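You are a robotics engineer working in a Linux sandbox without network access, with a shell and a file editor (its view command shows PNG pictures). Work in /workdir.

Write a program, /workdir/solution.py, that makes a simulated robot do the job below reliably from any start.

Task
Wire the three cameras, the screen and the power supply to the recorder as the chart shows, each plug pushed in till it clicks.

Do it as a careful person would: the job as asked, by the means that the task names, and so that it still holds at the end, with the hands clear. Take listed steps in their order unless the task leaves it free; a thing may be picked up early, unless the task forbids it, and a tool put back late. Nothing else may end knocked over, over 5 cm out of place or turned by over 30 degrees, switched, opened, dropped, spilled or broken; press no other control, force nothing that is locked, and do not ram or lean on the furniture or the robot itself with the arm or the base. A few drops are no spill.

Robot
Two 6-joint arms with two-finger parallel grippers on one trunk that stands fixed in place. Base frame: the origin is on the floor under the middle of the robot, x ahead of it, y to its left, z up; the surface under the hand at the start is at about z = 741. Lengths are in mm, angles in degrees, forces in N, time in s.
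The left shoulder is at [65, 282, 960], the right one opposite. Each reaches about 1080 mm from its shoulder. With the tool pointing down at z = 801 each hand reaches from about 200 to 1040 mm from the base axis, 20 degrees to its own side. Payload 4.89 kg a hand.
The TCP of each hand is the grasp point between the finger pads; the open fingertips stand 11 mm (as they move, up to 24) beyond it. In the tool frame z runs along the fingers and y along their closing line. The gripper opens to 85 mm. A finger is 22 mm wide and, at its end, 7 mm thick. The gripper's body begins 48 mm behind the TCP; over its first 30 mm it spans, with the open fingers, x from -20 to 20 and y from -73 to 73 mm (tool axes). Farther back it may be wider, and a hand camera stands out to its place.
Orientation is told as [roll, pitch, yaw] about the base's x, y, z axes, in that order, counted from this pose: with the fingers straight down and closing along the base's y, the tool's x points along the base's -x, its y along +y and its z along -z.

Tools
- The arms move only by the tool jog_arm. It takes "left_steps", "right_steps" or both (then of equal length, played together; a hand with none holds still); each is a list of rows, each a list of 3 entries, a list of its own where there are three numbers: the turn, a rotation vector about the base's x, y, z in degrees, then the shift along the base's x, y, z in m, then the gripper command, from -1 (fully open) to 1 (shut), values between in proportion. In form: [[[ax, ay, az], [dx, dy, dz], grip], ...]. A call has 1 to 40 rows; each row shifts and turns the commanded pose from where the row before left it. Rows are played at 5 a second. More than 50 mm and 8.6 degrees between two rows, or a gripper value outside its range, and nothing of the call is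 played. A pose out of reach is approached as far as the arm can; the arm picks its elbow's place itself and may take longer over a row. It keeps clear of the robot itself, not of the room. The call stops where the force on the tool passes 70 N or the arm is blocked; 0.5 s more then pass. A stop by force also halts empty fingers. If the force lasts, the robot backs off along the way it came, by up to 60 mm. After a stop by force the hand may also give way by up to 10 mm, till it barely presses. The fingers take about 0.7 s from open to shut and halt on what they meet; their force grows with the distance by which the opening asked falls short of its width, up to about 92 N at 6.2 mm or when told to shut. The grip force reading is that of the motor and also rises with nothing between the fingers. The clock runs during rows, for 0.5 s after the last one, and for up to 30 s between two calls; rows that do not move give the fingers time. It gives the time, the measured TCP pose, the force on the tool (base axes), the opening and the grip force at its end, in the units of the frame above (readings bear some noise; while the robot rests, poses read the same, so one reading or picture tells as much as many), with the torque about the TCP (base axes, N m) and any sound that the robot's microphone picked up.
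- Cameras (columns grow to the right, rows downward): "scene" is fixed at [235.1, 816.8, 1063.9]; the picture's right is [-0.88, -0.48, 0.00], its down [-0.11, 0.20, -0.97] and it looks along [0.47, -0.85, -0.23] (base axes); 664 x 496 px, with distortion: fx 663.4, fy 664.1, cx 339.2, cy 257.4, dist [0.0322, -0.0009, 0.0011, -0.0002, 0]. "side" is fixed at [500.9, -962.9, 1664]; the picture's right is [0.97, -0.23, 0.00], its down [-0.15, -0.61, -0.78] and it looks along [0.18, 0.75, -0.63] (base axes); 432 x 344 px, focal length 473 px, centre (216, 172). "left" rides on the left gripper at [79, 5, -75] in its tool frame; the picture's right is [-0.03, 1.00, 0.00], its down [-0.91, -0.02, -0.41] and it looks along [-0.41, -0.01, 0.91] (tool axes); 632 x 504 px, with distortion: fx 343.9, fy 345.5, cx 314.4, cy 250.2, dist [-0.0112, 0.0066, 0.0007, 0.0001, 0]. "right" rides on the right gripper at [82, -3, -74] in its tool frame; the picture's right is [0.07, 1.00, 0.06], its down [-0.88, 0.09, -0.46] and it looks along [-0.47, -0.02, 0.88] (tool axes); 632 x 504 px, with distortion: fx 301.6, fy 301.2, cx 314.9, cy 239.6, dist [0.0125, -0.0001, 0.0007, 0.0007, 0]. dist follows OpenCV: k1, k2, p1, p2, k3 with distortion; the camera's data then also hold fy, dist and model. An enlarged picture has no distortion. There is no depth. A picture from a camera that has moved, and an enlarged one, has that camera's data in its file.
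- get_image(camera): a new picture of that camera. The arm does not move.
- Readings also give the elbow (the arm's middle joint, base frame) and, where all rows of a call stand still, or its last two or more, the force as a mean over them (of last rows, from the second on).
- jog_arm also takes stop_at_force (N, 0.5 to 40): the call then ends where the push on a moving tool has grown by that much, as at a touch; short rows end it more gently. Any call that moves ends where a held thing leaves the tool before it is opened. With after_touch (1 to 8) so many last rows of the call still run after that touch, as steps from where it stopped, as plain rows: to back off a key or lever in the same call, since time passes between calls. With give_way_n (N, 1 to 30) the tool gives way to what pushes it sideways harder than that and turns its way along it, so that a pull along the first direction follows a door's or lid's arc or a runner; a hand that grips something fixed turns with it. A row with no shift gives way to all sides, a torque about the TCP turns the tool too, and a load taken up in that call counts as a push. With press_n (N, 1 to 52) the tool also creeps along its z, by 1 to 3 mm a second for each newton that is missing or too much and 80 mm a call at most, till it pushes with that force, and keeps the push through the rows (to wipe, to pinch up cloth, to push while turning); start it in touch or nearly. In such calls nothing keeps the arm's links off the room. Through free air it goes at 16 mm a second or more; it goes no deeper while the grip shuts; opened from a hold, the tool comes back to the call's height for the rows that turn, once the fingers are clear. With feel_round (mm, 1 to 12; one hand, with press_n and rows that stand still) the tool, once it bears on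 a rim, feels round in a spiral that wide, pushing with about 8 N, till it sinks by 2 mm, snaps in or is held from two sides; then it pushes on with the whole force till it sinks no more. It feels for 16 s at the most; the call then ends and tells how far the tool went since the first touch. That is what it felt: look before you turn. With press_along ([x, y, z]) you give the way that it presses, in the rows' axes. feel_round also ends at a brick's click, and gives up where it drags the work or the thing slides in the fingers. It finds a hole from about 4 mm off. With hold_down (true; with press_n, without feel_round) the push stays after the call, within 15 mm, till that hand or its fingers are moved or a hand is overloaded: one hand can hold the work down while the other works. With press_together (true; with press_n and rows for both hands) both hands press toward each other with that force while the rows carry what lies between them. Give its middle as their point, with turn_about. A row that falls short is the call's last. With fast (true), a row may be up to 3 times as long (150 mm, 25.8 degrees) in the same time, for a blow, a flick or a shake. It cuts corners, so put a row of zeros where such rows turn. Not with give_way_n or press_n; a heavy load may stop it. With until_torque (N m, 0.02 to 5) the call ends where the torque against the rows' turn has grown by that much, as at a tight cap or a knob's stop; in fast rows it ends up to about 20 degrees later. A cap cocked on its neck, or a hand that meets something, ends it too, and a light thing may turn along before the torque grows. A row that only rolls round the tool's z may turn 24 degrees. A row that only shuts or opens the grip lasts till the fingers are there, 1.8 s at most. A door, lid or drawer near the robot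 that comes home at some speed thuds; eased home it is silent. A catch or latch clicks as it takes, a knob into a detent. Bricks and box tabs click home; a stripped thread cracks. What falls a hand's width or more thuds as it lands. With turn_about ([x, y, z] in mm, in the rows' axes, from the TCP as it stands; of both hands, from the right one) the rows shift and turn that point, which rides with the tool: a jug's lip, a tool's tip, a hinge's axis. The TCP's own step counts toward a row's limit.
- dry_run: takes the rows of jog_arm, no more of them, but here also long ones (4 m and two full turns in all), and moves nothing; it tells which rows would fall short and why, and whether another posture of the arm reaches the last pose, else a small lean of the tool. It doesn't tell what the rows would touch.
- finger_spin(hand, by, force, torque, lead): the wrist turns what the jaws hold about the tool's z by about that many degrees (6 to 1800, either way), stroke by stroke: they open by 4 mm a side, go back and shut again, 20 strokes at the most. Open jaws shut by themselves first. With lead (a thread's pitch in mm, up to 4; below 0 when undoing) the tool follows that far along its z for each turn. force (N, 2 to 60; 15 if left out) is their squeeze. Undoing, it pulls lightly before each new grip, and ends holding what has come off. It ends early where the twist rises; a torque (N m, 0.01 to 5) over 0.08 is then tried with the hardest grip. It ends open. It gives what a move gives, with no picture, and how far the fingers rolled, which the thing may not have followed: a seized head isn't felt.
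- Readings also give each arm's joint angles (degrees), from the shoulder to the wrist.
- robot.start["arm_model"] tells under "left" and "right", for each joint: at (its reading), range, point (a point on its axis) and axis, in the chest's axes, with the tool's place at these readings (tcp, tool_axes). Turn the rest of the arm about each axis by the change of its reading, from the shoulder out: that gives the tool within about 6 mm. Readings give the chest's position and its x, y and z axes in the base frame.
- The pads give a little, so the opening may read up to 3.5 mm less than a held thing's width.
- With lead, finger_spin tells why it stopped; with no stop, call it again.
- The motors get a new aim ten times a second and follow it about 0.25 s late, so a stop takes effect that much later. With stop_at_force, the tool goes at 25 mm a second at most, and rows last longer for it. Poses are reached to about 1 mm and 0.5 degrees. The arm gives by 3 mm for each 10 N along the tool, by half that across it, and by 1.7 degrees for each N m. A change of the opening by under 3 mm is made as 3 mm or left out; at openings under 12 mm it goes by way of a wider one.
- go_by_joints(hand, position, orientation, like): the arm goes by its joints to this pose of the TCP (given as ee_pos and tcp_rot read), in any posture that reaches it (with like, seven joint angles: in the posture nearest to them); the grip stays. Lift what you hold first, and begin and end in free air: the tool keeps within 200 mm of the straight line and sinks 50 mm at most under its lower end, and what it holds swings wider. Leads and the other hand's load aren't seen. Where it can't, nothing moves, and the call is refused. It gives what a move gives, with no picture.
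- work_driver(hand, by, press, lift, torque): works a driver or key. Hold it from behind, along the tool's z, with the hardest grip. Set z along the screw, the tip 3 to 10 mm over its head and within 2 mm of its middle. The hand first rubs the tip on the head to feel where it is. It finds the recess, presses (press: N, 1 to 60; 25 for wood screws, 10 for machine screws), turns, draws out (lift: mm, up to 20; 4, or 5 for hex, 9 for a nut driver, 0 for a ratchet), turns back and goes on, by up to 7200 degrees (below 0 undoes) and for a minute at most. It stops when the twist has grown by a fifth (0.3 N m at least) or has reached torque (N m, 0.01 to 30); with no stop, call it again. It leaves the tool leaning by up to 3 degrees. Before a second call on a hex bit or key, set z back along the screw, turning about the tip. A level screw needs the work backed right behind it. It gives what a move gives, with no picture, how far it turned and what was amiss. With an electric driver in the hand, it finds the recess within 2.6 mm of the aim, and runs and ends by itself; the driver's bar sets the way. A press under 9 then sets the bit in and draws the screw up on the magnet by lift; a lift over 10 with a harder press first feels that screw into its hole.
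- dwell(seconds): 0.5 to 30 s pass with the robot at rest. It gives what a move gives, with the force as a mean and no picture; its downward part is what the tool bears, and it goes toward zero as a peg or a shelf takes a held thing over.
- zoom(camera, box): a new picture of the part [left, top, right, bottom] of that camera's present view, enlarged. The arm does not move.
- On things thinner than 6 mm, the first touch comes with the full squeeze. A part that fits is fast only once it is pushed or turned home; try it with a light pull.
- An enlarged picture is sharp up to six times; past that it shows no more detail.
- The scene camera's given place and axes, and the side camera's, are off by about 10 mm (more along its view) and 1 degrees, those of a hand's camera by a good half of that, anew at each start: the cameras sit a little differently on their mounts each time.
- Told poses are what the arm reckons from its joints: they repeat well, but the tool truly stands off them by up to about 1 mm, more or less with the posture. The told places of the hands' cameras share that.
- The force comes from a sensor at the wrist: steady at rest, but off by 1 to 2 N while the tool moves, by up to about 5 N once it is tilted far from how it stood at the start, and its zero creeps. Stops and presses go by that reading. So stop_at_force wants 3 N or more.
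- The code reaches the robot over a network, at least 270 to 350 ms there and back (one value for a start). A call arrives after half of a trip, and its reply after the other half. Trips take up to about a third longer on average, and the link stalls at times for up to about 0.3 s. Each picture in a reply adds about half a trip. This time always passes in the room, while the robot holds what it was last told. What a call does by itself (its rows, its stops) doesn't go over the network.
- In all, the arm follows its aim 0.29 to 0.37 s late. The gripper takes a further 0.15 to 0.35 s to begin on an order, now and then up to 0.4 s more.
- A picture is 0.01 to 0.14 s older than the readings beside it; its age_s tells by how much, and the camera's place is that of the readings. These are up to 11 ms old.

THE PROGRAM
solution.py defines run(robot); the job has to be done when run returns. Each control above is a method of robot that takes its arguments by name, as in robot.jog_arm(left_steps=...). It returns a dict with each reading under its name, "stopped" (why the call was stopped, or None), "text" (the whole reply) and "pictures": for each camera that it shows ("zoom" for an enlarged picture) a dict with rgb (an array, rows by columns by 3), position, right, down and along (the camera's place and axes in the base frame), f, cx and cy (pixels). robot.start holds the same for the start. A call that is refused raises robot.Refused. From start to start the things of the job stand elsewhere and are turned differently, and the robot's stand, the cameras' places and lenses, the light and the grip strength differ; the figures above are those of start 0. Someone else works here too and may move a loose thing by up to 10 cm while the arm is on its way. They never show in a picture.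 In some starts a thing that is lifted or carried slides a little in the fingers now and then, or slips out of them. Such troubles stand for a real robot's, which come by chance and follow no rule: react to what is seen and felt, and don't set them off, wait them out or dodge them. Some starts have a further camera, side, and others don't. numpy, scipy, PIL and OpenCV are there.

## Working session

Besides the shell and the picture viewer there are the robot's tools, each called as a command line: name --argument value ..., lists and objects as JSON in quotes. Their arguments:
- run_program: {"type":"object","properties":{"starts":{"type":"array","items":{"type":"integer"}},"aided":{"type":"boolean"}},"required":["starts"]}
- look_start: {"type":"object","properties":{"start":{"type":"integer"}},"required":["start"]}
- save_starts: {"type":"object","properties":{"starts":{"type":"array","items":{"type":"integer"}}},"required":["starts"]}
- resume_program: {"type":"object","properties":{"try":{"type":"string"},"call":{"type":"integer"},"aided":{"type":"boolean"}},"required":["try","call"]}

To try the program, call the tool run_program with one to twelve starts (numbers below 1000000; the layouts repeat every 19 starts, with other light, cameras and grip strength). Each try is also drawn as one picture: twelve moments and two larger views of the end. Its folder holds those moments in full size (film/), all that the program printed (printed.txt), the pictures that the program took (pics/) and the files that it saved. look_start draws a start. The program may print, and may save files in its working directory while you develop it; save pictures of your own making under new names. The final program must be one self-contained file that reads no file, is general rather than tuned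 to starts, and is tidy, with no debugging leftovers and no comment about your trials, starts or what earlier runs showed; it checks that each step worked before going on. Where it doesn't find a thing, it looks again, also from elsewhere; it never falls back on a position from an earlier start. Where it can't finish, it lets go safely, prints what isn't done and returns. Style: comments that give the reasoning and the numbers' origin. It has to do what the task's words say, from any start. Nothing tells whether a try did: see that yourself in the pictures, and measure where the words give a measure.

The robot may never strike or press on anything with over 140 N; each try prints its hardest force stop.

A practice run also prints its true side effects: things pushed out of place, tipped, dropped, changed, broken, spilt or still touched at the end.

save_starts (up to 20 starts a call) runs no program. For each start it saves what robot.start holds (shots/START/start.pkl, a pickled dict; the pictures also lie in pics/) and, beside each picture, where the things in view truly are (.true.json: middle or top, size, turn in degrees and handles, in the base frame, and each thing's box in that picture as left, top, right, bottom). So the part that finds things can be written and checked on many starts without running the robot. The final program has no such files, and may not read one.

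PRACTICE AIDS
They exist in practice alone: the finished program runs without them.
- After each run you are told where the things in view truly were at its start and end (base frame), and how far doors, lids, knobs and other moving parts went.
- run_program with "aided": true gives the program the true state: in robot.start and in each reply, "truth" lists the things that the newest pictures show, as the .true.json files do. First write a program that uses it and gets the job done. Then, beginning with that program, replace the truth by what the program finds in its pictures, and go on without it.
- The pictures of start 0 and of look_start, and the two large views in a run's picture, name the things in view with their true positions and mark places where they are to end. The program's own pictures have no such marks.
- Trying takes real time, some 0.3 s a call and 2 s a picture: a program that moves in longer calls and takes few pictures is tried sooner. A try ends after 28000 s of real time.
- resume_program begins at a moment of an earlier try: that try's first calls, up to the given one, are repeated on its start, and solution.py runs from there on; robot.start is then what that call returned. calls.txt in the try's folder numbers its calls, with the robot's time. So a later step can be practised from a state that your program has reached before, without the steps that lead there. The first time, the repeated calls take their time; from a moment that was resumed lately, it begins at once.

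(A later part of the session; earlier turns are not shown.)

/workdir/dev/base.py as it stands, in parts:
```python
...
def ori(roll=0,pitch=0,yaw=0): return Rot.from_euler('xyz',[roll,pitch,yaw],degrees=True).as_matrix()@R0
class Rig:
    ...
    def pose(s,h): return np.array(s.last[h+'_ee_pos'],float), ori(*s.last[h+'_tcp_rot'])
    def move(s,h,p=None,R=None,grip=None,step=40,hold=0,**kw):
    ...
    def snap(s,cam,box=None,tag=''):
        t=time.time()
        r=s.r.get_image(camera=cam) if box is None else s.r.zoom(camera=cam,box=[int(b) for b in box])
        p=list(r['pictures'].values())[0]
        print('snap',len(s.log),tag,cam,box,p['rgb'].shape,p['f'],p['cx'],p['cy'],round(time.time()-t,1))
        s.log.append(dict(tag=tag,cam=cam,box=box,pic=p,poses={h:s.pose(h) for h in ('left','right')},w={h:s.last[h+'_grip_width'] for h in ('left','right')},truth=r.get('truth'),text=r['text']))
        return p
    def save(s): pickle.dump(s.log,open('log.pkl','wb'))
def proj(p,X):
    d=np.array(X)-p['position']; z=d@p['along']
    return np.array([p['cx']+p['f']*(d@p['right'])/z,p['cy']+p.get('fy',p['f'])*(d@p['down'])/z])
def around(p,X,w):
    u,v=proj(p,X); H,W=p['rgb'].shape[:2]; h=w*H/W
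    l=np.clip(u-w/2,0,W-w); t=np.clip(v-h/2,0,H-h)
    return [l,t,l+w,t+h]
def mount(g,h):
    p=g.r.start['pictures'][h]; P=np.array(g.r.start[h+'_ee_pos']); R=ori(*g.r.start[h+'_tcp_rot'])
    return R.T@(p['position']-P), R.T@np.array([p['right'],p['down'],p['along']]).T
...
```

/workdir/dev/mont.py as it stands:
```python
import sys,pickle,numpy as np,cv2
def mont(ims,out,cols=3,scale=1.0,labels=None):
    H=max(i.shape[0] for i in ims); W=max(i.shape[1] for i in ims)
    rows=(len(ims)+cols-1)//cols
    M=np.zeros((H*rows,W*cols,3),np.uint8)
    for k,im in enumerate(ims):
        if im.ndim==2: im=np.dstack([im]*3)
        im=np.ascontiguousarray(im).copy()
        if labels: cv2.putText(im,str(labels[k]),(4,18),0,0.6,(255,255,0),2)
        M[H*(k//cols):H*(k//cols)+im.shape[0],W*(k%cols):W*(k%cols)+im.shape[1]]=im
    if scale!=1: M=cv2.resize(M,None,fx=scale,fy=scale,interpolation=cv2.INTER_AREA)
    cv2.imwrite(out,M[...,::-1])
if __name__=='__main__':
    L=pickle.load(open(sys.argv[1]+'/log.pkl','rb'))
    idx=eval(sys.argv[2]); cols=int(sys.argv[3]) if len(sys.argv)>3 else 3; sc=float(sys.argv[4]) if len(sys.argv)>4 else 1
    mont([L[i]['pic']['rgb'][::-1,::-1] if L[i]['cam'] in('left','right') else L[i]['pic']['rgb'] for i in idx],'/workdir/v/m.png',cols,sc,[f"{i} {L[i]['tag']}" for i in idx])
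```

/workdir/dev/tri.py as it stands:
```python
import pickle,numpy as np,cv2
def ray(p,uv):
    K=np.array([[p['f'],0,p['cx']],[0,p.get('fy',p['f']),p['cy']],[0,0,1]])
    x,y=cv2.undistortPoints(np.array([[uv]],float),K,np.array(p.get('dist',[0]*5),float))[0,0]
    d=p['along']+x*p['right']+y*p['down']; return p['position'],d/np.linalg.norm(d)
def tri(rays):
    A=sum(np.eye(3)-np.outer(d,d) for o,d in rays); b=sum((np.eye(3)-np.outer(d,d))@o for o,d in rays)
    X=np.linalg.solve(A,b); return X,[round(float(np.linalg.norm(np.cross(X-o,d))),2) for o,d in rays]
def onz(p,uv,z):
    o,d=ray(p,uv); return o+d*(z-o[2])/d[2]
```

View /workdir/v/m.png

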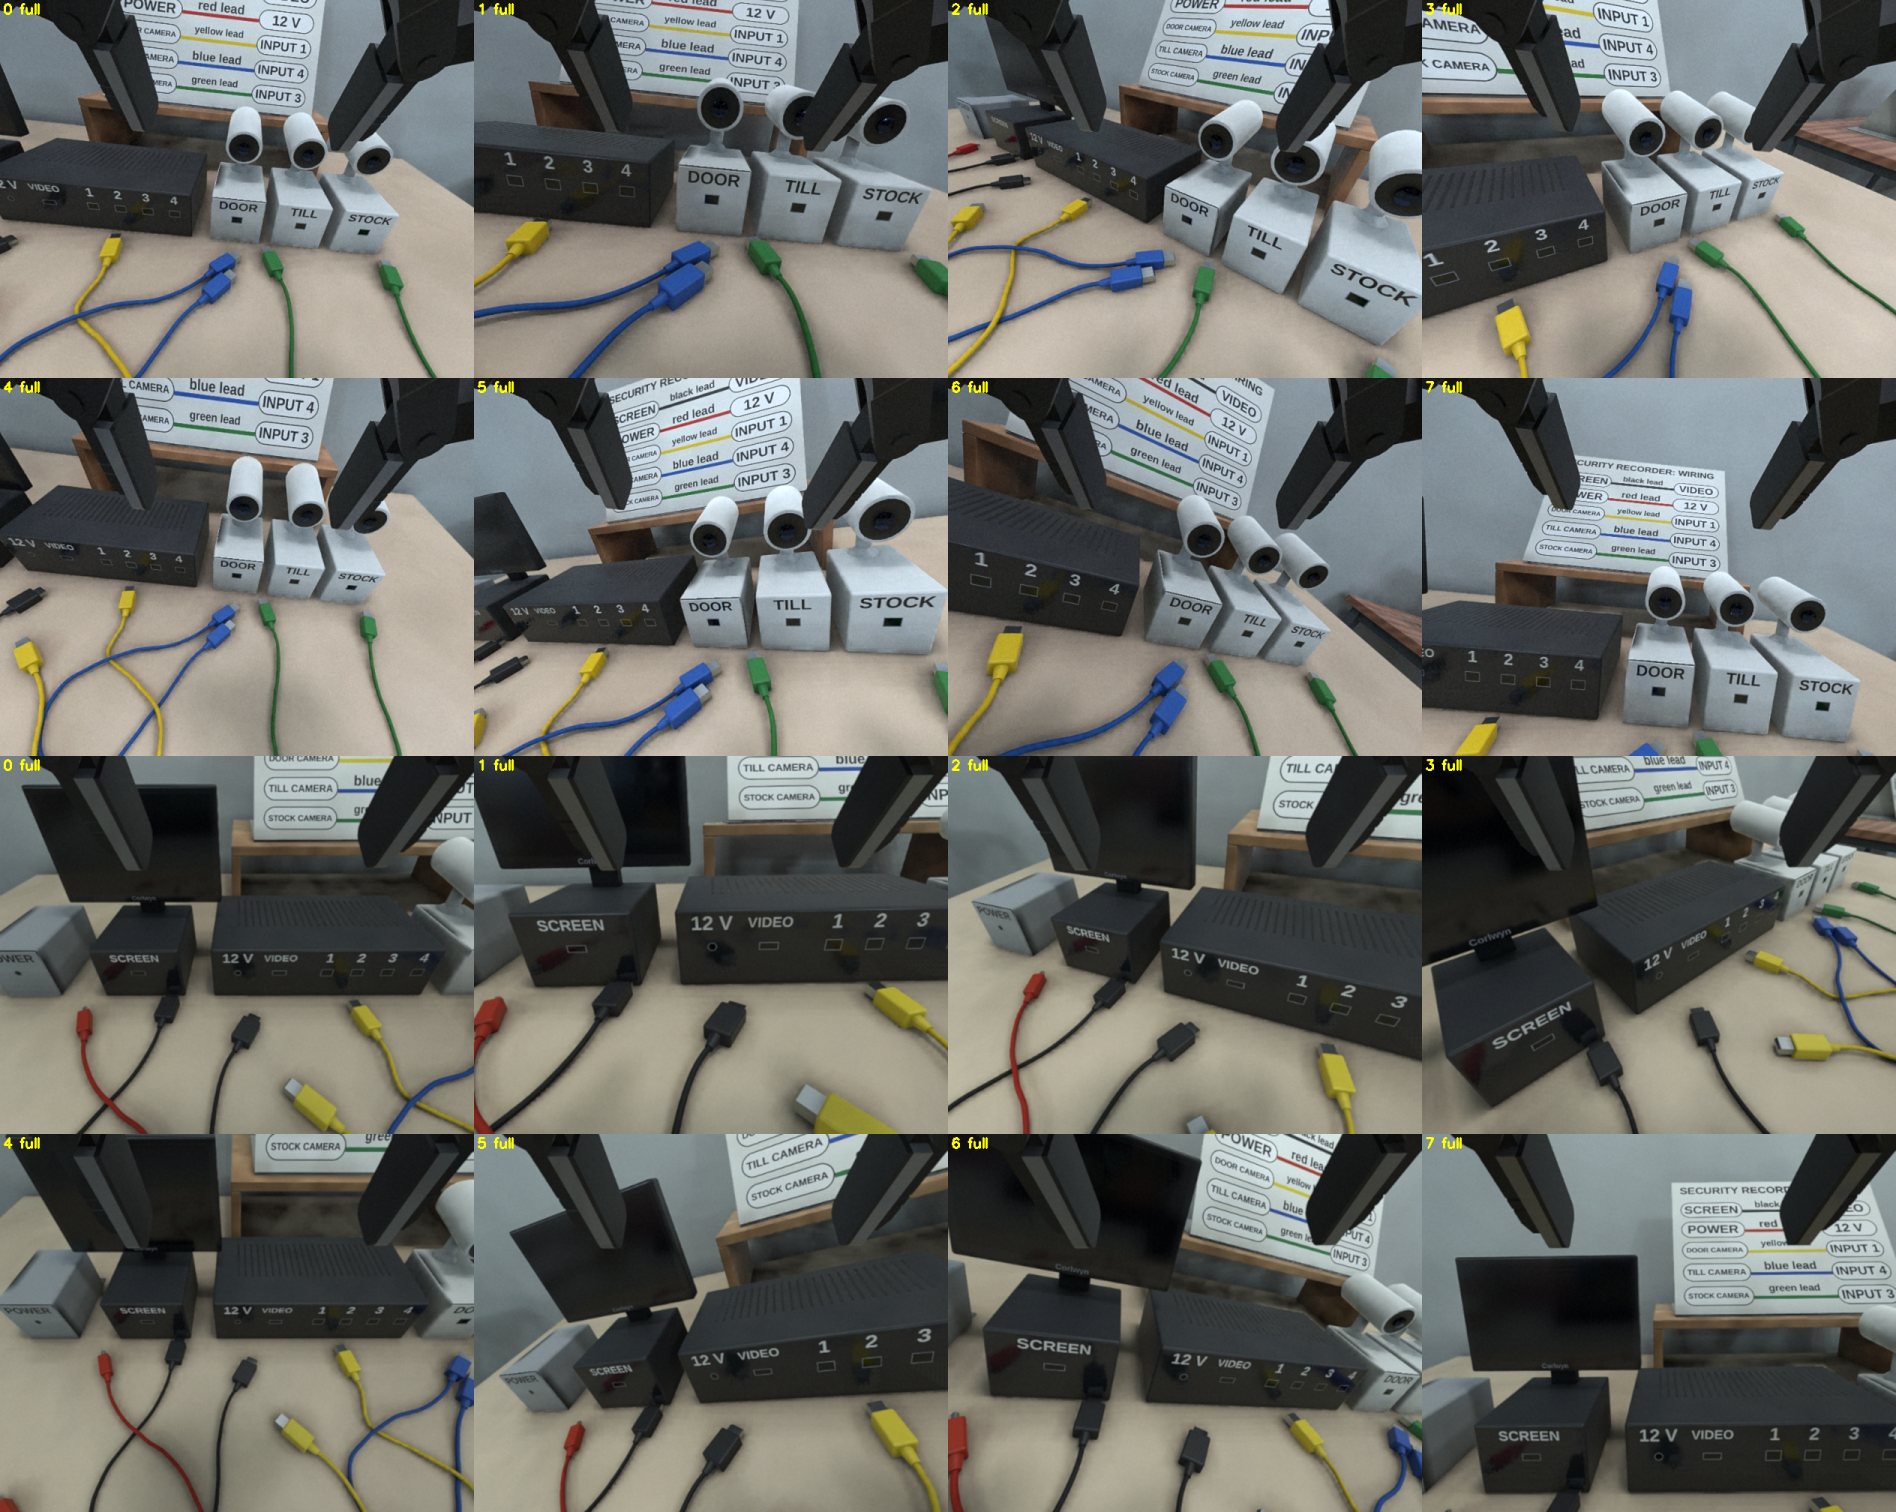

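```bash
cd /workdir; cat > dev/cal1.py <<'EOF'
import sys; sys.path.insert(0,'dev')
from mont import *
from base import *
L=pickle.load(open('runs/004_start0/log.pkl','rb'))
S=dict(s3=[820,14,785],s4=[823,-27,785],door=[828,-106,785],till=[835,-190,785],stock=[842,-274,785],power=[790,435,785],screen=[797,297,785],v12=[805,184,785],video=[809,138,785],s1=[813,92,785],s2=[816,53,785])
def rect(p,O,U,V,w,h,s):
    a,b=np.meshgrid((np.arange(int(w*s))-(int(w*s)-1)/2)/s,(np.arange(int(h*s))-(int(h*s)-1)/2)/s)
    X=np.array(O)+a[...,None]*U+b[...,None]*V
    uv=proj(p,X).astype(np.float32)
    return cv2.remap(p['rgb'],uv[0],uv[1],cv2.INTER_LINEAR,borderMode=cv2.BORDER_REPLICATE)
ya=np.radians(5); U=np.array([np.sin(ya),-np.cos(ya),0]); V=np.array([0,0,-1.])
if __name__=='__main__':
    Z=[l for l in L if 'full' not in l['tag']]
    mont([np.clip(rect(l['pic'],S[l['tag'].split()[1]],U,V,36,28,4)*1.4,0,255).astype(np.uint8) for l in Z],'v/m.png',12,1,[l['tag'] for l in Z])
EOF
python3 dev/cal1.py
```

```text
(no output)
```

View /workdir/v/m.png

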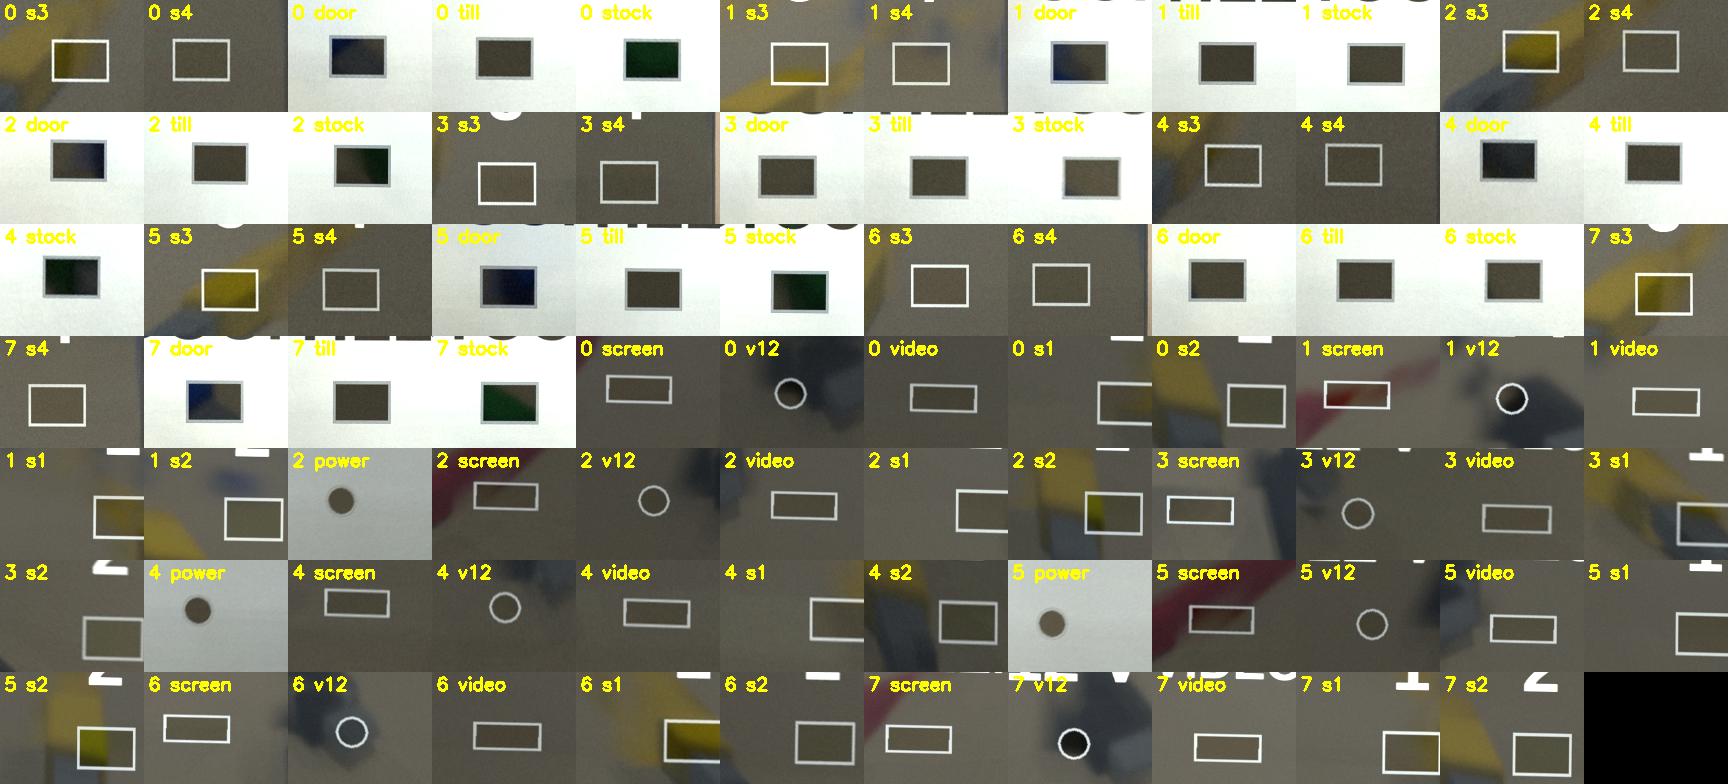

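```bash
cd /workdir; cat > dev/cal2.py <<'EOF'
from cal1 import *
from scipy.optimize import least_squares
from scipy import ndimage as ndi
kind=lambda n:'round' if n in('power','v12') else 'flat' if n in('screen','video') else 'rj'
SZ=dict(round=(6.4,6.4),flat=(15.2,5.8),rj=(13,9.2))
def outline(k,n=12):
    w,h=SZ[k]; P=[];N=[]
    for q in range(4):
        if k=='round':
            a=(q+np.linspace(-.45,.45,n))*np.pi/2; nn=np.c_[np.cos(a),np.sin(a)]; P.append(nn*w/2);N.append(nn)
        else:
            nn=np.round([np.cos(q*np.pi/2),np.sin(q*np.pi/2)]); t=np.array([-nn[1],nn[0]])
            P.append((nn+np.linspace(-.8,.8,n)[:,None]*t)*[w/2,h/2]);N.append(np.tile(nn,(n,1)))
    return np.array(P),np.array(N)
def find(p,X,k,s=8):
    im=rect(p,X,U,V,56,36,s).astype(np.float32).mean(2); im=np.log(cv2.GaussianBlur(im,(0,0),1.3)+10)
    gy,gx=np.gradient(im); P,N=outline(k); sides=[]
    for q in range(4):
        acc=0
        for pt,n in zip(P[q],N[q]):
            acc=acc+np.roll(np.clip(gx*n[0]+gy*n[1],-.0,.05),(-int(round(pt[1]*s)),-int(round(pt[0]*s))),(0,1))
        sides.append(acc/len(P[q])/.05)
    sc=np.prod(sides,0)**.25; j,i=np.unravel_index(sc.argmax(),sc.shape); c=np.array([i,j],float)
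    P=P.reshape(-1,2);N=N.reshape(-1,2); t=np.arange(-4,4.01,.25)
    Q=c+P[:,None]*s+t[None,:,None]*N[:,None]
    prof=np.gradient(ndi.map_coordinates(np.exp(im),[Q[...,1],Q[...,0]],order=3),axis=1)
    d=t[prof.argmax(1)]
    A=np.c_[N,N**2]; x=np.linalg.lstsq(A,d,rcond=None)[0]
    c=(c+x[:2]-(np.array(im.shape[::-1])-1)/2)/s
    return np.array(X)+c[0]*U+c[1]*V,sc.max(),np.array(SZ[k])+2*x[2:]/s
res={}
for h in('right','left'):
    obs=[]
    for l in L:
        if l['cam']!=h or 'full' in l['tag']: continue
        k,n=l['tag'].split(); p=l['pic']; X,sc,sz=find(p,S[n],kind(n))
        A=np.array([p['right'],p['down'],p['along']]); c=A@(X-p['position'])
        obs.append((int(k),n,p['position'],A,c[:2]/c[2],sc,sz))
    print('min score',min(o[5] for o in obs))
    names=sorted(set(o[1] for o in obs))
    def f(x,obs,fs):
        dR=Rot.from_rotvec(np.radians(x[3:6])).as_matrix(); r=[]
        for k,n,pos,A,uv,_,_ in obs:
            X=x[7+3*names.index(n):][:3]; c=dR.T@(A@(X-pos)-x[:3]); r+=list((c[:2]/c[2]*(1+x[6]*fs)-uv)*c[2])
        return np.array(r+[x[6]*.01])
    x0=np.r_[np.zeros(7),np.concatenate([S[n] for n in names])].astype(float)
    for fs in(1,0):
        r=least_squares(f,x0,args=(obs,fs)); print(h,'mount',r.x[:7].round(4),'rms',r.fun.std())
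    cov=np.linalg.inv(r.jac.T@r.jac); print('sd at .2mm',(np.sqrt(np.diag(cov))*.2).round(2)[:10])
    for n in names: print(n,r.x[7+3*names.index(n):][:3].round(2), np.mean([o[6] for o in obs if o[1]==n],0).round(2))
    for k in range(8): print(k,[tuple(map(float,r.fun[2*i:2*i+2].round(2))) for i,o in enumerate(obs) if o[0]==k])
    res[h]=(r.x[:6],{n:r.x[7+3*names.index(n):][:3] for n in names})
    for drop in range(8):
        r2=least_squares(f,x0,args=([o for o in obs if o[0]!=drop],0)); print('  drop',drop,r2.x[:6].round(2),r2.x[7:10].round(2))
pickle.dump(res,open('dev/cal0.pkl','wb'))
EOF
python3 dev/cal2.py
```

```text
min score 0.9999999999999999
right mount [ 6.1869e+00  1.0227e+00  3.4679e+00  4.4500e-01 -2.4670e-01 -4.9600e-02
  1.8000e-03] rms 0.10257993344702855
right mount [ 6.1715  1.0513  3.859   0.4462 -0.2415 -0.0509  0.    ] rms 0.10430656228864453
sd at .2mm [ 0.32  0.29  0.22  0.04  0.05  0.05 20.    0.22  0.19  0.26]
door [ 830.26 -100.55  781.16] [13.01  9.14]
s3 [821.21  16.1  781.09] [13.07  9.03]
s4 [823.92 -18.81 781.07] [13.07  9.02]
stock [ 843.47 -270.21  781.29] [13.09  9.38]
till [ 836.8  -185.35  781.14] [13.06  9.05]
0 [(0.05, 0.1), (0.06, 0.09), (0.08, 0.15), (0.07, 0.14), (0.23, -0.08)]
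1 [(0.12, -0.02), (0.05, 0.0), (0.02, 0.1), (-0.02, 0.03), (-0.07, 0.14)]
2 [(-0.08, 0.04), (-0.1, 0.03), (-0.14, 0.11), (-0.1, 0.1), (-0.03, -0.06)]
3 [(-0.11, -0.11), (-0.11, -0.1), (-0.02, -0.03), (0.02, -0.06), (0.05, 0.12)]
4 [(-0.09, -0.02), (0.0, -0.02), (-0.03, -0.17), (-0.02, -0.2), (-0.14, -0.05)]
5 [(-0.03, 0.23), (0.01, 0.22), (-0.02, -0.11), (0.05, 0.2), (0.06, 0.1)]
6 [(0.08, -0.21), (0.09, -0.23), (0.1, -0.17), (0.11, -0.24), (0.08, -0.09)]
7 [(0.03, 0.03), (-0.03, 0.01), (-0.04, 0.1), (-0.1, 0.03), (-0.07, -0.07)]
  drop 0 [ 6.3   1.09  3.92  0.46 -0.27 -0.05] [ 830.27 -100.53  781.18]
  drop 1 [ 6.08  1.02  3.96  0.44 -0.23 -0.04] [ 830.24 -100.57  781.25]
  drop 2 [ 6.56  1.15  3.98  0.42 -0.27 -0.07] [ 830.5  -100.27  781.27]
  drop 3 [ 6.45  1.07  3.79  0.47 -0.26 -0.06] [ 830.13 -100.38  781.06]
  drop 4 [ 6.    0.93  3.68  0.41 -0.2  -0.07] [ 830.21 -100.58  781.2 ]
  drop 5 [ 6.09  1.04  3.82  0.44 -0.24 -0.05] [ 830.27 -100.61  781.14]
  drop 6 [ 6.05  1.02  3.89  0.46 -0.24 -0.06] [ 830.27 -100.64  781.03]
  drop 7 [ 6.03  1.01  3.71  0.44 -0.22  0.04] [ 830.25 -100.56  781.15]
min score 0.9166385571786525
left mount [ 3.7641e+00  3.2180e-01  7.3974e+00  1.8410e-01  1.0470e-01 -7.2920e-01
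 -3.0000e-03] rms 0.05558166655652102
left mount [ 3.8213  0.2907  6.729   0.1834  0.092  -0.7247 -0.    ] rms 0.061499216601591425
sd at .2mm [ 0.31  0.3   0.21  0.04  0.05  0.05 20.    0.33  0.63  0.51]
power [788.99 442.23 780.51] [6.35 6.43]
s1 [816.51  85.79 781.32] [13.34  9.1 ]
s2 [819.13  50.94 781.41] [13.4  9.1]
screen [799.84 302.93 780.82] [15.08  5.62]
v12 [808.64 188.42 781.08] [6.57 6.38]
video [812.29 140.6  781.2 ] [15.43  5.66]
0 [(-0.06, -0.01), (-0.1, -0.02), (-0.08, -0.04), (-0.08, -0.05), (-0.11, -0.04)]
1 [(-0.11, 0.12), (-0.03, 0.03), (0.05, 0.02), (0.09, -0.0), (0.14, -0.0)]
2 [(0.03, -0.04), (-0.01, 0.01), (0.01, -0.0), (0.02, -0.01), (0.02, -0.03), (0.04, -0.03)]
3 [(-0.04, -0.08), (-0.03, -0.06), (0.01, -0.02), (-0.04, 0.01), (-0.04, 0.02)]
4 [(0.0, -0.02), (0.19, 0.08), (0.08, 0.02), (0.04, 0.0), (-0.04, -0.01), (-0.12, -0.0)]
5 [(-0.02, 0.06), (0.0, 0.14), (0.03, 0.13), (0.01, 0.11), (0.01, 0.09), (0.03, 0.07)]
6 [(-0.03, -0.05), (0.05, -0.04), (0.0, -0.05), (0.03, -0.03), (0.02, -0.04)]
7 [(0.02, -0.2), (-0.03, -0.04), (-0.04, -0.01), (0.02, 0.02), (0.05, 0.01)]
  drop 0 [ 3.71  0.27  6.7   0.18  0.11 -0.72] [788.96 442.33 780.53]
  drop 1 [ 3.75  0.22  6.73  0.17  0.11 -0.71] [788.98 442.27 780.6 ]
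  drop 2 [ 3.76  0.3   6.71  0.19  0.1  -0.72] [788.95 442.22 780.47]
  drop 3 [ 4.12  0.28  6.68  0.2   0.08 -0.74] [788.82 442.44 780.42]
  drop 4 [ 3.99  0.39  6.75  0.2   0.06 -0.72] [788.9  441.74 780.71]
  drop 5 [ 3.75  0.23  6.67  0.18  0.1  -0.72] [789.   442.26 780.53]
  drop 6 [ 3.8   0.28  6.73  0.18  0.09 -0.73] [788.99 442.23 780.48]
  drop 7 [ 3.88  0.23  7.01  0.18  0.08 -0.74] [789.06 442.1  780.35]
```

```bash
cd /workdir; cat > dev/m1.py <<'EOF'
import sys; sys.path.insert(0,'dev')
from tri import *
from base import *
np.set_printoptions(precision=1,suppress=True)
cal=pickle.load(open('dev/cal0.pkl','rb'))
def fix(l):
    p=dict(l['pic']); x=cal[l['cam']][0]; A=np.array([p['right'],p['down'],p['along']])
    p['position']=p['position']+A.T@x[:3]; A=Rot.from_rotvec(np.radians(x[3:6])).as_matrix().T@A
    p['right'],p['down'],p['along']=A; return p
O=cal['right'][1]['door']-[0,0,40]; ya=np.radians(4.45); B=np.array([[np.cos(ya),np.sin(ya),0],[-np.sin(ya),np.cos(ya),0],[0,0,1]])
if __name__=='__main__':
    L=pickle.load(open('runs/004_start0/log.pkl','rb'))
    F=[fix(l) for l in L if 'full' in l['tag']]
    def T(name,*pts):
        rays=[]
        for u,v in pts:
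            k=int(u//474)+4*int(v//378); rays.append(ray(F[k],(631-(u%474)/.75,503-(v%378)/.75)))
        X,e=tri(rays); print(name,B@(X-O),e)
    T('door lens',(242,148),(720,106),(1216,139),(1648,135),(1663,600),(708,538))
    T('door top-left',(214,199),(677,167),(1629,205),(1629,662))
    T('rec top right',(205,192),(654,148),(1608,212),(1606,650))
    T('screen top-left',(22,786),(1456,1257))
    T('screen top-right',(220,789),(1637,1256),(655,1179))
    T('screen bot-right',(222,900),(690,866),(1195,889),(1640,1374))
    T('chart TL',(1672,1183),(1567,456))
    T('chart TR',(1725,471),(1725,471.01),(1725,471.02))
    T('chart BR',(1728,578),(313,113),(797,497),(308,458))
    T('chart BL',(1523,561),(1675,1314),(253,839),(606,521),(1146,85))
    T('input3',(1691,560),(278,97),(273,437),(1262,98))
    T('video',(1689,489),(1870,1203))
    T('12v',(1689,507),(290,18),(745,402))
    L=pickle.load(open('runs/003_start0/log.pkl','rb'))
    def Z(k,z,*pts):
        return [onz(fix(L[k]),(631-u%632,503-v%504),z) for u,v in pts]
    a=Z(2,756,(1358,308),(1601,197),(1686,255),(1432,378)); print(a,[np.linalg.norm(a[i]-a[i-1]) for i in range(4)])
    a=Z(2,752.7,(1632,213),(1697,183),(1758,221),(1688,255)); print(a,[np.linalg.norm(a[i]-a[i-1]) for i in range(4)])
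    a=Z(2,748.5,(1405,393),(1310,440)); print(a,[np.linalg.norm(a[i]-a[i-1]) for i in range(1)])
    for h in('left','right'):
        l=[l for l in L if l['cam']==h][0]; p=fix(l); P,R=l['poses'][h]; print(h,R.T@(p['position']-P),R.T@p['along']*100)
EOF
python3 dev/m1.py
python3 - <<'EOF'
import sys; sys.path.insert(0,'dev')
from base import *
np.set_printoptions(precision=2,suppress=True)
for s in range(0,20):
    d=pickle.load(open(f'shots/{s}/start.pkl','rb'))
    o=''
    for h in('left','right'):
        p=d['pictures'][h]; R=ori(*d[h+'_tcp_rot']); o+=f"{R.T@(p['position']-d[h+'_ee_pos'])} {R.T@p['along']} {(R.T@p['right'])[0]:.2f} f{p['f']} k{p['dist'][0]} | "
    print(s,o)
EOF
```

```text
door lens [ 44.1   0.4 124.4] [2.45, 0.77, 1.16, 2.34, 1.92, 0.32]
door top-left [ 6.5 33.2 65.9] [2.4, 2.27, 1.47, 1.02]
rec top right [-4.9 52.7 80.3] [11.31, 4.78, 9.33, 2.56]
screen top-left [ 65.1 494.  218.3] [0.34, 0.34]
screen top-right [ 70.1 308.  216.7] [2.06, 2.55, 0.87]
screen bot-right [ 79.4 309.9  91.3] [1.59, 1.96, 2.0, 4.82]
chart TL [388.  260.  384.6] [1.44, 1.44]
chart TR [-214.    14.6  187.8] [0.0, 0.0, 0.0]
chart BR [ 174.5 -108.3  142.8] [4.0, 9.67, 10.98, 11.02]
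chart BL [222.2 263.6 133.3] [4.01, 1.06, 0.88, 7.26, 10.33]
input3 [ 99.2 -31.6 177.1] [5.91, 8.93, 15.94, 12.97]
video [215.9 -32.5 297.4] [3.88, 3.88]
12v [210.1 -43.7 267.8] [10.6, 11.63, 1.19]
[array([740. , -76.4, 756. ]), array([763.3, -93.2, 756. ]), array([ 754. , -105.9,  756. ]), array([730.5, -88.2, 756. ])] [np.float64(15.121153782782443), np.float64(28.695536829179677), np.float64(15.671251028622605), np.float64(29.463682841777135)]
[array([765.2, -95.8, 752.7]), array([ 772.4, -101.1,  752.7]), array([ 766. , -110.2,  752.7]), array([ 758.3, -104.4,  752.7])] [np.float64(11.104985328510491), np.float64(8.94620575375471), np.float64(11.171606296876668), np.float64(9.591949593555887)]
[array([736. , -81.7, 748.5]), array([728. , -75.9, 748.5])] [np.float64(9.954668728275843)]
left [ 76.1   8.9 -68.4] [-40.6  -0.7  91.4]
right [ 80.7   2.4 -71.2] [-45.9  -2.8  88.8]
0 [ 79.3   5.  -74.7] [-0.41 -0.01  0.91] -0.03 f343.9 k-0.0112 | [ 83.   -3.6 -74.8] [-0.47 -0.02  0.88] 0.07 f301.6 k0.0125 | 
1 [ 83.45  -6.85 -79.15] [-0.48 -0.03  0.88] -0.01 f351.1 k0.0136 | [ 81.4  -3.4 -78.4] [-0.37  0.02  0.93] 0.09 f370.6 k-0.0208 | 
2 [ 80.41  -4.46 -78.9 ] [-0.43  0.01  0.9 ] 0.10 f354.8 k-0.0243 | [ 82.67   1.4  -75.14] [-0.39  0.02  0.92] 0.03 f327.6 k-0.0181 | 
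3 [ 76.3  -4.4 -75.9] [-0.45 -0.07  0.89] 0.05 f347.8 k-0.0248 | [ 80.6  -1.8 -76.4] [-0.5   0.01  0.86] 0.03 f311.7 k0.0482 | 
4 [ 78.    0.5 -79.2] [-0.45 -0.04  0.89] -0.11 f313.5 k0.0207 | [ 80.13   0.2  -73.46] [-0.36  0.04  0.93] 0.05 f368.5 k0.0219 | 
5 [ 83.03   3.   -74.96] [-0.38 -0.04  0.92] -0.09 f334.3 k0.007 | [ 87.   -1.1 -79. ] [-0.39  0.    0.92] 0.10 f357.8 k-0.0035 | 
6 [ 83.3   3.6 -75.8] [-0.5   0.04  0.87] 0.02 f354.9 k-0.0006 | [ 83.5  -1.8 -75.7] [-0.36  0.03  0.93] 0.00 f299.1 k0.0332 | 
7 [ 78.6  -2.1 -73.5] [-0.41  0.05  0.91] 0.00 f313.4 k-0.0045 | [ 84.7   4.1 -74.9] [-0.38  0.05  0.93] -0.07 f304.1 k0.0171 | 
8 [ 80.9   0.2 -77.7] [-0.43 -0.03  0.9 ] -0.07 f307.4 k-0.0307 | [ 81.8    2.16 -77.6 ] [-0.43 -0.06  0.9 ] -0.05 f345.8 k0.0025 | 
9 [ 76.6   0.9 -77.9] [-0.49  0.05  0.87] 0.02 f294.0 k0.0027 | [ 80.9  -4.3 -77.5] [-0.4  -0.03  0.91] -0.02 f317.0 k-0.0311 | 
10 [ 80.31   3.96 -74.  ] [-0.44  0.03  0.9 ] -0.07 f322.3 k-0.0035 | [ 77.7  -3.7 -79.2] [-0.5  -0.04  0.87] 0.02 f351.2 k-0.024 | 
11 [ 82.9  -0.7 -73.3] [-0.44  0.05  0.9 ] 0.06 f314.0 k0.026 | [ 87.6   2.5 -79.8] [-0.37  0.03  0.93] -0.05 f330.8 k0.0478 | 
12 [ 80.    4.5 -73.7] [-0.48 -0.04  0.88] -0.03 f307.4 k0.0464 | [ 83.1   1.8 -78.2] [-0.41 -0.02  0.91] -0.05 f350.3 k0.036 | 
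13 [ 81.4  -3.4 -74.8] [-0.36  0.02  0.93] 0.05 f325.1 k0.0107 | [ 79.5  -5.6 -77.8] [-0.43  0.04  0.9 ] -0.03 f295.4 k-0.0271 | 
14 [ 77.1   5.6 -76. ] [-0.4  -0.03  0.91] 0.04 f304.7 k0.0267 | [ 86.   -5.4 -79.7] [-0.38 -0.    0.93] 0.05 f340.9 k0.0241 | 
15 [ 78.1  -4.2 -72.3] [-0.48 -0.02  0.88] -0.06 f318.8 k-0.0056 | [ 77.4  -2.1 -78.5] [-0.44  0.05  0.9 ] 0.10 f344.0 k0.0151 | 
16 [ 76.8  -2.1 -74.6] [-0.4   0.04  0.92] 0.08 f321.2 k0.0126 | [ 86.7   0.2 -78.9] [-0.4  -0.03  0.92] 0.08 f330.4 k-0.0083 | 
17 [ 75.2   0.3 -76.7] [-0.5   0.02  0.87] -0.05 f334.0 k0.0397 | [ 81.    3.8 -73.3] [-0.45 -0.02  0.89] 0.01 f363.4 k0.0432 | 
18 [ 78.    3.3 -77.9] [-0.36  0.04  0.93] 0.09 f333.3 k-0.0222 | [ 77.4  -6.  -79.3] [-0.4   0.04  0.92] 0.03 f298.8 k0.0464 | 
19 [ 83.     2.46 -77.3 ] [-0.38 -0.02  0.92] 0.05 f356.9 k0.0221 | [ 82.5    1.06 -80.  ] [-0.36 -0.03  0.93] -0.01 f345.6 k0.0191 | 
```

```bash
cd /workdir; cat > dev/e3.py <<'EOF'
def G(w): return float(np.clip(1-2*w/85,-1,1))
def campose(g,h):
    t,C=mount(g,h); P,R=g.pose(h); p=dict(g.r.start['pictures'][h]); W=R@C
    p.update(position=P+R@t,right=W[:,0],down=W[:,1],along=W[:,2]); return p
def extra(L):
    print('    ',[l for l in L['text'].split('\n') if not l.startswith(('left_','right_','chest','time_s','right joints','left joints'))], 'T',L['right_ft_torque'],'gf',L['right_grasp_force'])
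def run(robot):
    g=Rig(robot); h='right'; th=20
    try:
        g.move('left',[740,60,900],ori(pitch=-35,yaw=-80),hold=1)
        C=np.array([801,-300,748.5]); R=ori(pitch=-th,yaw=-8); z=R[:,2]
        P=C-20*z
        g.move(h,P+[-20,0,100],R,G(32),hold=1)
        for i in range(4): g.move(h,P+[0,0,25],R,hold=1)
        extra(g.move(h,P+[0,0,-10],R,step=2,stop_at_force=4))
        p,_=g.pose(h)
        g.snap('left',around(campose(g,'left'),p,130),'touch')
        extra(g.move(h,[P[0],P[1],p[2]+3],R,hold=1))
        g.snap(h,tag='pre')
        extra(g.move(h,grip=1,hold=0))
        p,Rg=g.pose(h); loc=Rg.T@(C-p); loc[1]=0; print('loc',loc)
        g.snap(h,around(campose(g,h),p+Rg@loc,160),'held low')
        g.snap('left',around(campose(g,'left'),p,130),'shut')
        extra(g.move(h,p+[-10,0,45],R,hold=1))
        S=np.array([843.47,-270.21,781.29]); R=ori(pitch=-th,yaw=4.45); n=np.array([np.cos(np.radians(4.45)),np.sin(np.radians(4.45)),0])
        at=lambda d: S+n*(d-26.5)-R@loc
        for i in range(3): extra(g.move(h,at(-8),R,hold=1))
        p,Rg=g.pose(h)
        g.snap(h,tag='front'); g.snap(h,around(campose(g,h),p+Rg@loc,160),'held')
        g.snap('left',around(campose(g,'left'),p,130),'side'); g.snap('left',tag='side')
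        for d in (-2,0,2,4,6,8,10,12,14,16,18,20):
            L=g.move(h,at(d),R,hold=2,step=3); p,Rg=g.pose(h); print('   d',d,'reached',(p+Rg@loc-S)@n+26.5); extra(L)
            if np.linalg.norm(L['right_wrist_force'])>45 or 'click' in L['text']: break
        g.snap('left',around(campose(g,'left'),p,130),'in'); g.snap(h,around(campose(g,h),p+Rg@loc,160),'in')
        extra(g.move(h,grip=G(28)))
        extra(g.move(h,p+[-15,0,60],R))
        g.snap('left',around(campose(g,'left'),p,130),'free'); g.snap(h,tag='free')
    finally:
        g.save()
EOF
cat dev/base.py dev/e3.py > solution.py; sed -i "s/print('snap',len(s.log),tag,cam,box,.*/print('snap',len(s.log),tag)/" dev/base.py;  cat dev/base.py dev/e3.py > solution.py
```

```text
(no output)
```

run_program --starts '[0]' --aided true

```text
start 0: the program ran to its end; ended at 55 s after 38 calls; force stops 0; side effects: none; picture: runs/005_start0/film.png
truly, at the start (base frame, mm): red lead middle [601.0, 267.0, 746.0]; red plug middle [596.0, 380.0, 747.0], turned -35.0 degrees; red plug middle [752.0, 353.0, 747.0], turned -61.0 degrees; black lead middle [641.0, 250.0, 744.0]; black plug middle [777.0, 268.0, 747.0], turned -93.0 degrees; black plug middle [753.0, 176.0, 747.0], turned -114.0 degrees; yellow lead middle [634.0, 7.0, 746.0]; yellow plug middle [686.0, 117.0, 749.0], turned -39.0 degrees; yellow plug middle [779.0, 45.0, 748.0], turned -73.0 degrees; blue lead middle [671.0, -7.0, 745.0]; blue plug middle [781.0, -93.0, 748.0], turned -131.0 degrees; blue plug middle [749.0, -92.0, 748.0], turned -126.0 degrees; green lead middle [670.0, -231.0, 744.0]; green plug middle [796.0, -152.0, 748.0], turned -69.0 degrees; green plug middle [801.0, -300.0, 748.0], turned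 -98.0 degrees
truly, at the end (base frame, mm): red lead middle [601.0, 267.0, 746.0]; red plug middle [596.0, 380.0, 747.0], turned -35.0 degrees; red plug middle [752.0, 353.0, 747.0], turned -61.0 degrees; black lead middle [641.0, 250.0, 744.0]; black plug middle [777.0, 268.0, 747.0], turned -93.0 degrees; black plug middle [753.0, 176.0, 747.0], turned -114.0 degrees; yellow lead middle [634.0, 7.0, 746.0]; yellow plug middle [686.0, 117.0, 749.0], turned -39.0 degrees; yellow plug middle [779.0, 45.0, 748.0], turned -73.0 degrees; blue lead middle [671.0, -7.0, 745.0]; blue plug middle [781.0, -93.0, 748.0], turned -131.0 degrees; blue plug middle [749.0, -92.0, 748.0], turned -126.0 degrees; green lead middle [686.0, -229.0, 751.0]; green plug middle [796.0, -152.0, 748.0], turned -69.0 degrees; green plug middle [830.0, -272.0, 781.0], turned -86.0 degrees; wiring chart middle [1123.0, -9.0, 994.0], turned -86.0 degrees
1.9 real 2.3
   d -2 reached -2.456227615934065
     [] T [0.07, -0.11, 0.0] gf 91.7
move right [ 810.4 -272.8  802.7] -> [810.5, -273.2, 802.7] [0.4, -20.1, 4.1] F [-0.1, -0.1, -1.0] w 16.8 None [] t 33.5 real 2.1
   d 0 reached 0.10398471529126141
     [] T [0.06, -0.05, 0.0] gf 92.0
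move right [ 812.4 -272.6  802.7] -> [811.9, -272.1, 802.3] [-0.3, -19.8, 4.8] F [-1.3, -1.4, -1.7] w 16.8 None [] t 35.2 real 1.9
   d 2 reached 1.4729439542311518
     [] T [0.02, -0.02, -0.05] gf 91.8
move right [ 814.4 -272.5  802.7] -> [813.5, -272.4, 802.4] [-0.1, -19.9, 4.8] F [-4.3, -0.4, -2.4] w 16.8 None [] t 36.8 real 1.9
   d 4 reached 3.081817028354898
     [] T [0.09, 0.05, 0.02] gf 91.6
move right [ 816.4 -272.3  802.7] -> [816.4, -272.0, 802.2] [0.2, -19.9, 4.2] F [-5.7, -0.7, -2.6] w 16.8 None [] t 38.5 real 2.0
   d 6 reached 6.004238438928958
     [] T [0.01, 0.09, -0.01] gf 91.8
move right [ 818.4 -272.2  802.7] -> [817.2, -272.1, 802.7] [0.2, -19.7, 4.2] F [-8.7, -0.6, -4.1] w 16.8 None [] t 40.1 real 1.9
   d 8 reached 6.71933155833122
     [] T [0.03, 0.17, 0.01] gf 92.2
move right [ 820.4 -272.   802.7] -> [819.8, -272.0, 802.3] [-0.2, -20.0, 4.4] F [-9.3, 0.5, -4.1] w 16.8 None [] t 42.0 real 2.3
   d 10 reached 9.430978716940373
     [] T [0.08, 0.21, 0.04] gf 91.8
move right [ 822.4 -271.9  802.7] -> [820.4, -271.9, 802.6] [0.1, -19.4, 4.4] F [-16.8, -1.4, -2.0] w 16.8 None [] t 43.6 real 1.7
   d 12 reached 9.812734856025958
     [] T [0.04, 0.28, -0.01] gf 91.8
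move right [ 824.4 -271.7  802.7] -> [822.8, -271.9, 802.5] [0.0, -19.8, 4.4] F [-22.0, -1.6, -1.1] w 16.8 None [] t 45.5 real 2.4
   d 14 reached 12.355111538941097
     ['heard: snap'] T [0.09, 0.41, -0.06] gf 91.5
move right [ 826.4 -271.5  802.7] -> [822.8, -271.9, 802.5] [-0.1, -19.8, 4.4] F [-33.3, -2.8, 0.6] w 16.8 None [] t 47.3 real 1.8
   d 16 reached 12.355065908789541
     [] T [0.03, 0.31, -0.08] gf 92.3
move right [ 828.3 -271.4  802.7] -> [822.9, -271.9, 802.7] [0.0, -19.4, 4.4] F [-54.0, -4.3, 2.1] w 16.8 None [] t 49.1 real 2.0
   d 18 reached 12.3051756496123
     [] T [-0.01, 0.61, -0.32] gf 91.0
snap 8 in
snap 9 in
move right [ 822.9 -271.9  802.7] -> [822.8, -272.0, 802.7] [0.0, -19.4, 4.4] F [-0.4, -0.3, -0.9] w 28.3 None [] t 52.6 real 2.3
     [] T [0.08, -0.12, -0.02] gf 0.1
move right [ 807.9 -271.9  862.7] -> [824.2, -271.3, 864.5] [-0.1, -22.2, 5.0] F [0.3, 0.0, -1.3] w 28.3 None [] t 54.1 real 1.0
     [] T [0.04, -0.06, -0.01] gf 0.2
snap 10 free
snap 11 free
```

```bash
cd /workdir; head -32 runs/005_start0/printed.txt; python3 dev/mont.py runs/005_start0 "range(12)" 4 0.75
```

```text
move left [740.  60. 900.] -> [739.2, 59.6, 900.2] [-0.1, -35.3, -80.1] F [1.5, -0.1, -0.8] w 85.2 None [] t 3.7 real 2.6
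move right [ 774.2 -299.   867.3] -> [774.5, -299.8, 867.3] [0.1, -19.8, -8.0] F [-0.3, -0.1, -0.9] w 31.9 None [] t 6.8 real 2.0
move right [ 794.2 -299.   792.3] -> [794.0, -298.8, 792.2] [-0.3, -20.2, -7.9] F [0.2, -0.3, -0.8] w 31.9 None [] t 8.4 real 1.5
move right [ 794.2 -299.   792.3] -> [794.0, -299.1, 792.4] [0.1, -19.9, -8.0] F [0.3, -0.2, -0.6] w 31.9 None [] t 9.8 real 1.0
move right [ 794.2 -299.   792.3] -> [794.8, -298.8, 792.4] [0.1, -19.9, -8.0] F [0.1, -0.7, -0.6] w 31.9 None [] t 11.2 real 0.9
move right [ 794.2 -299.   792.3] -> [794.0, -299.1, 792.4] [0.1, -19.9, -8.0] F [0.2, -0.5, -1.0] w 31.9 None [] t 12.7 real 0.9
move right [ 794.2 -299.   757.3] -> [794.2, -298.8, 766.6] [-0.3, -20.2, -7.9] F [0.2, -0.5, -0.1] w 31.9 stopped in row 15 (right hand): the force on the tool changed by as much as was asked; the commanded pose now lies on the row's line, as far along as the tool got [] t 16.6 real 3.0
     ["stopped in row 15 (right hand): the force on the tool changed by as much as was asked; the commanded pose now lies on the row's line, as far along as the tool got"] T [0.11, -0.03, 0.02] gf 0.0
snap 0 touch
move right [ 794.2 -299.   769.6] -> [794.5, -298.7, 769.8] [0.1, -19.9, -8.0] F [0.0, -0.3, -0.8] w 31.9 None [] t 18.4 real 1.0
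     [] T [0.06, -0.07, -0.01] gf 0.1
snap 1 pre
move right [ 794.5 -298.7  769.8] -> [794.5, -298.6, 769.9] [0.1, -19.9, -8.0] F [0.1, -0.2, -0.6] w 16.8 None [] t 20.8 real 2.0
     [] T [0.07, -0.06, 0.0] gf 91.6
loc [ 1.04852193  0.         22.37854687]
snap 2 held low
snap 3 shut
move right [ 784.5 -298.6  814.9] -> [783.5, -298.8, 814.5] [0.1, -19.9, -8.0] F [0.3, 0.0, -1.3] w 16.8 None [] t 23.4 real 2.6
     [] T [0.02, -0.02, -0.03] gf 91.7
move right [ 802.4 -273.4  802.7] -> [802.9, -273.0, 803.2] [-0.1, -20.3, 4.3] F [0.1, -0.8, -1.3] w 16.8 None [] t 25.1 real 2.5
     [] T [0.15, -0.06, 0.02] gf 91.6
move right [ 802.4 -273.4  802.7] -> [802.5, -274.0, 802.6] [-0.1, -20.3, 4.3] F [0.1, -0.3, -1.0] w 16.8 None [] t 26.6 real 2.0
     [] T [0.08, -0.06, 0.01] gf 91.7
move right [ 802.4 -273.4  802.7] -> [802.7, -273.2, 802.8] [0.2, -19.7, 4.7] F [-0.3, -0.4, -0.9] w 16.8 None [] t 28.0 real 2.0
     [] T [0.09, -0.1, 0.01] gf 91.7
snap 4 front
snap 5 held
snap 6 side
snap 7 side
move right [ 808.4 -272.9  802.7] -> [808.0, -273.1, 802.2] [-0.3, -19.9, 4.4] F [-0.3, -0.3, -1.1] w 16.8 None [] t 31.9 real 2.3
   d -2 reached -2.456227615934065
     [] T [0.07, -0.11, 0.0] gf 91.7
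```

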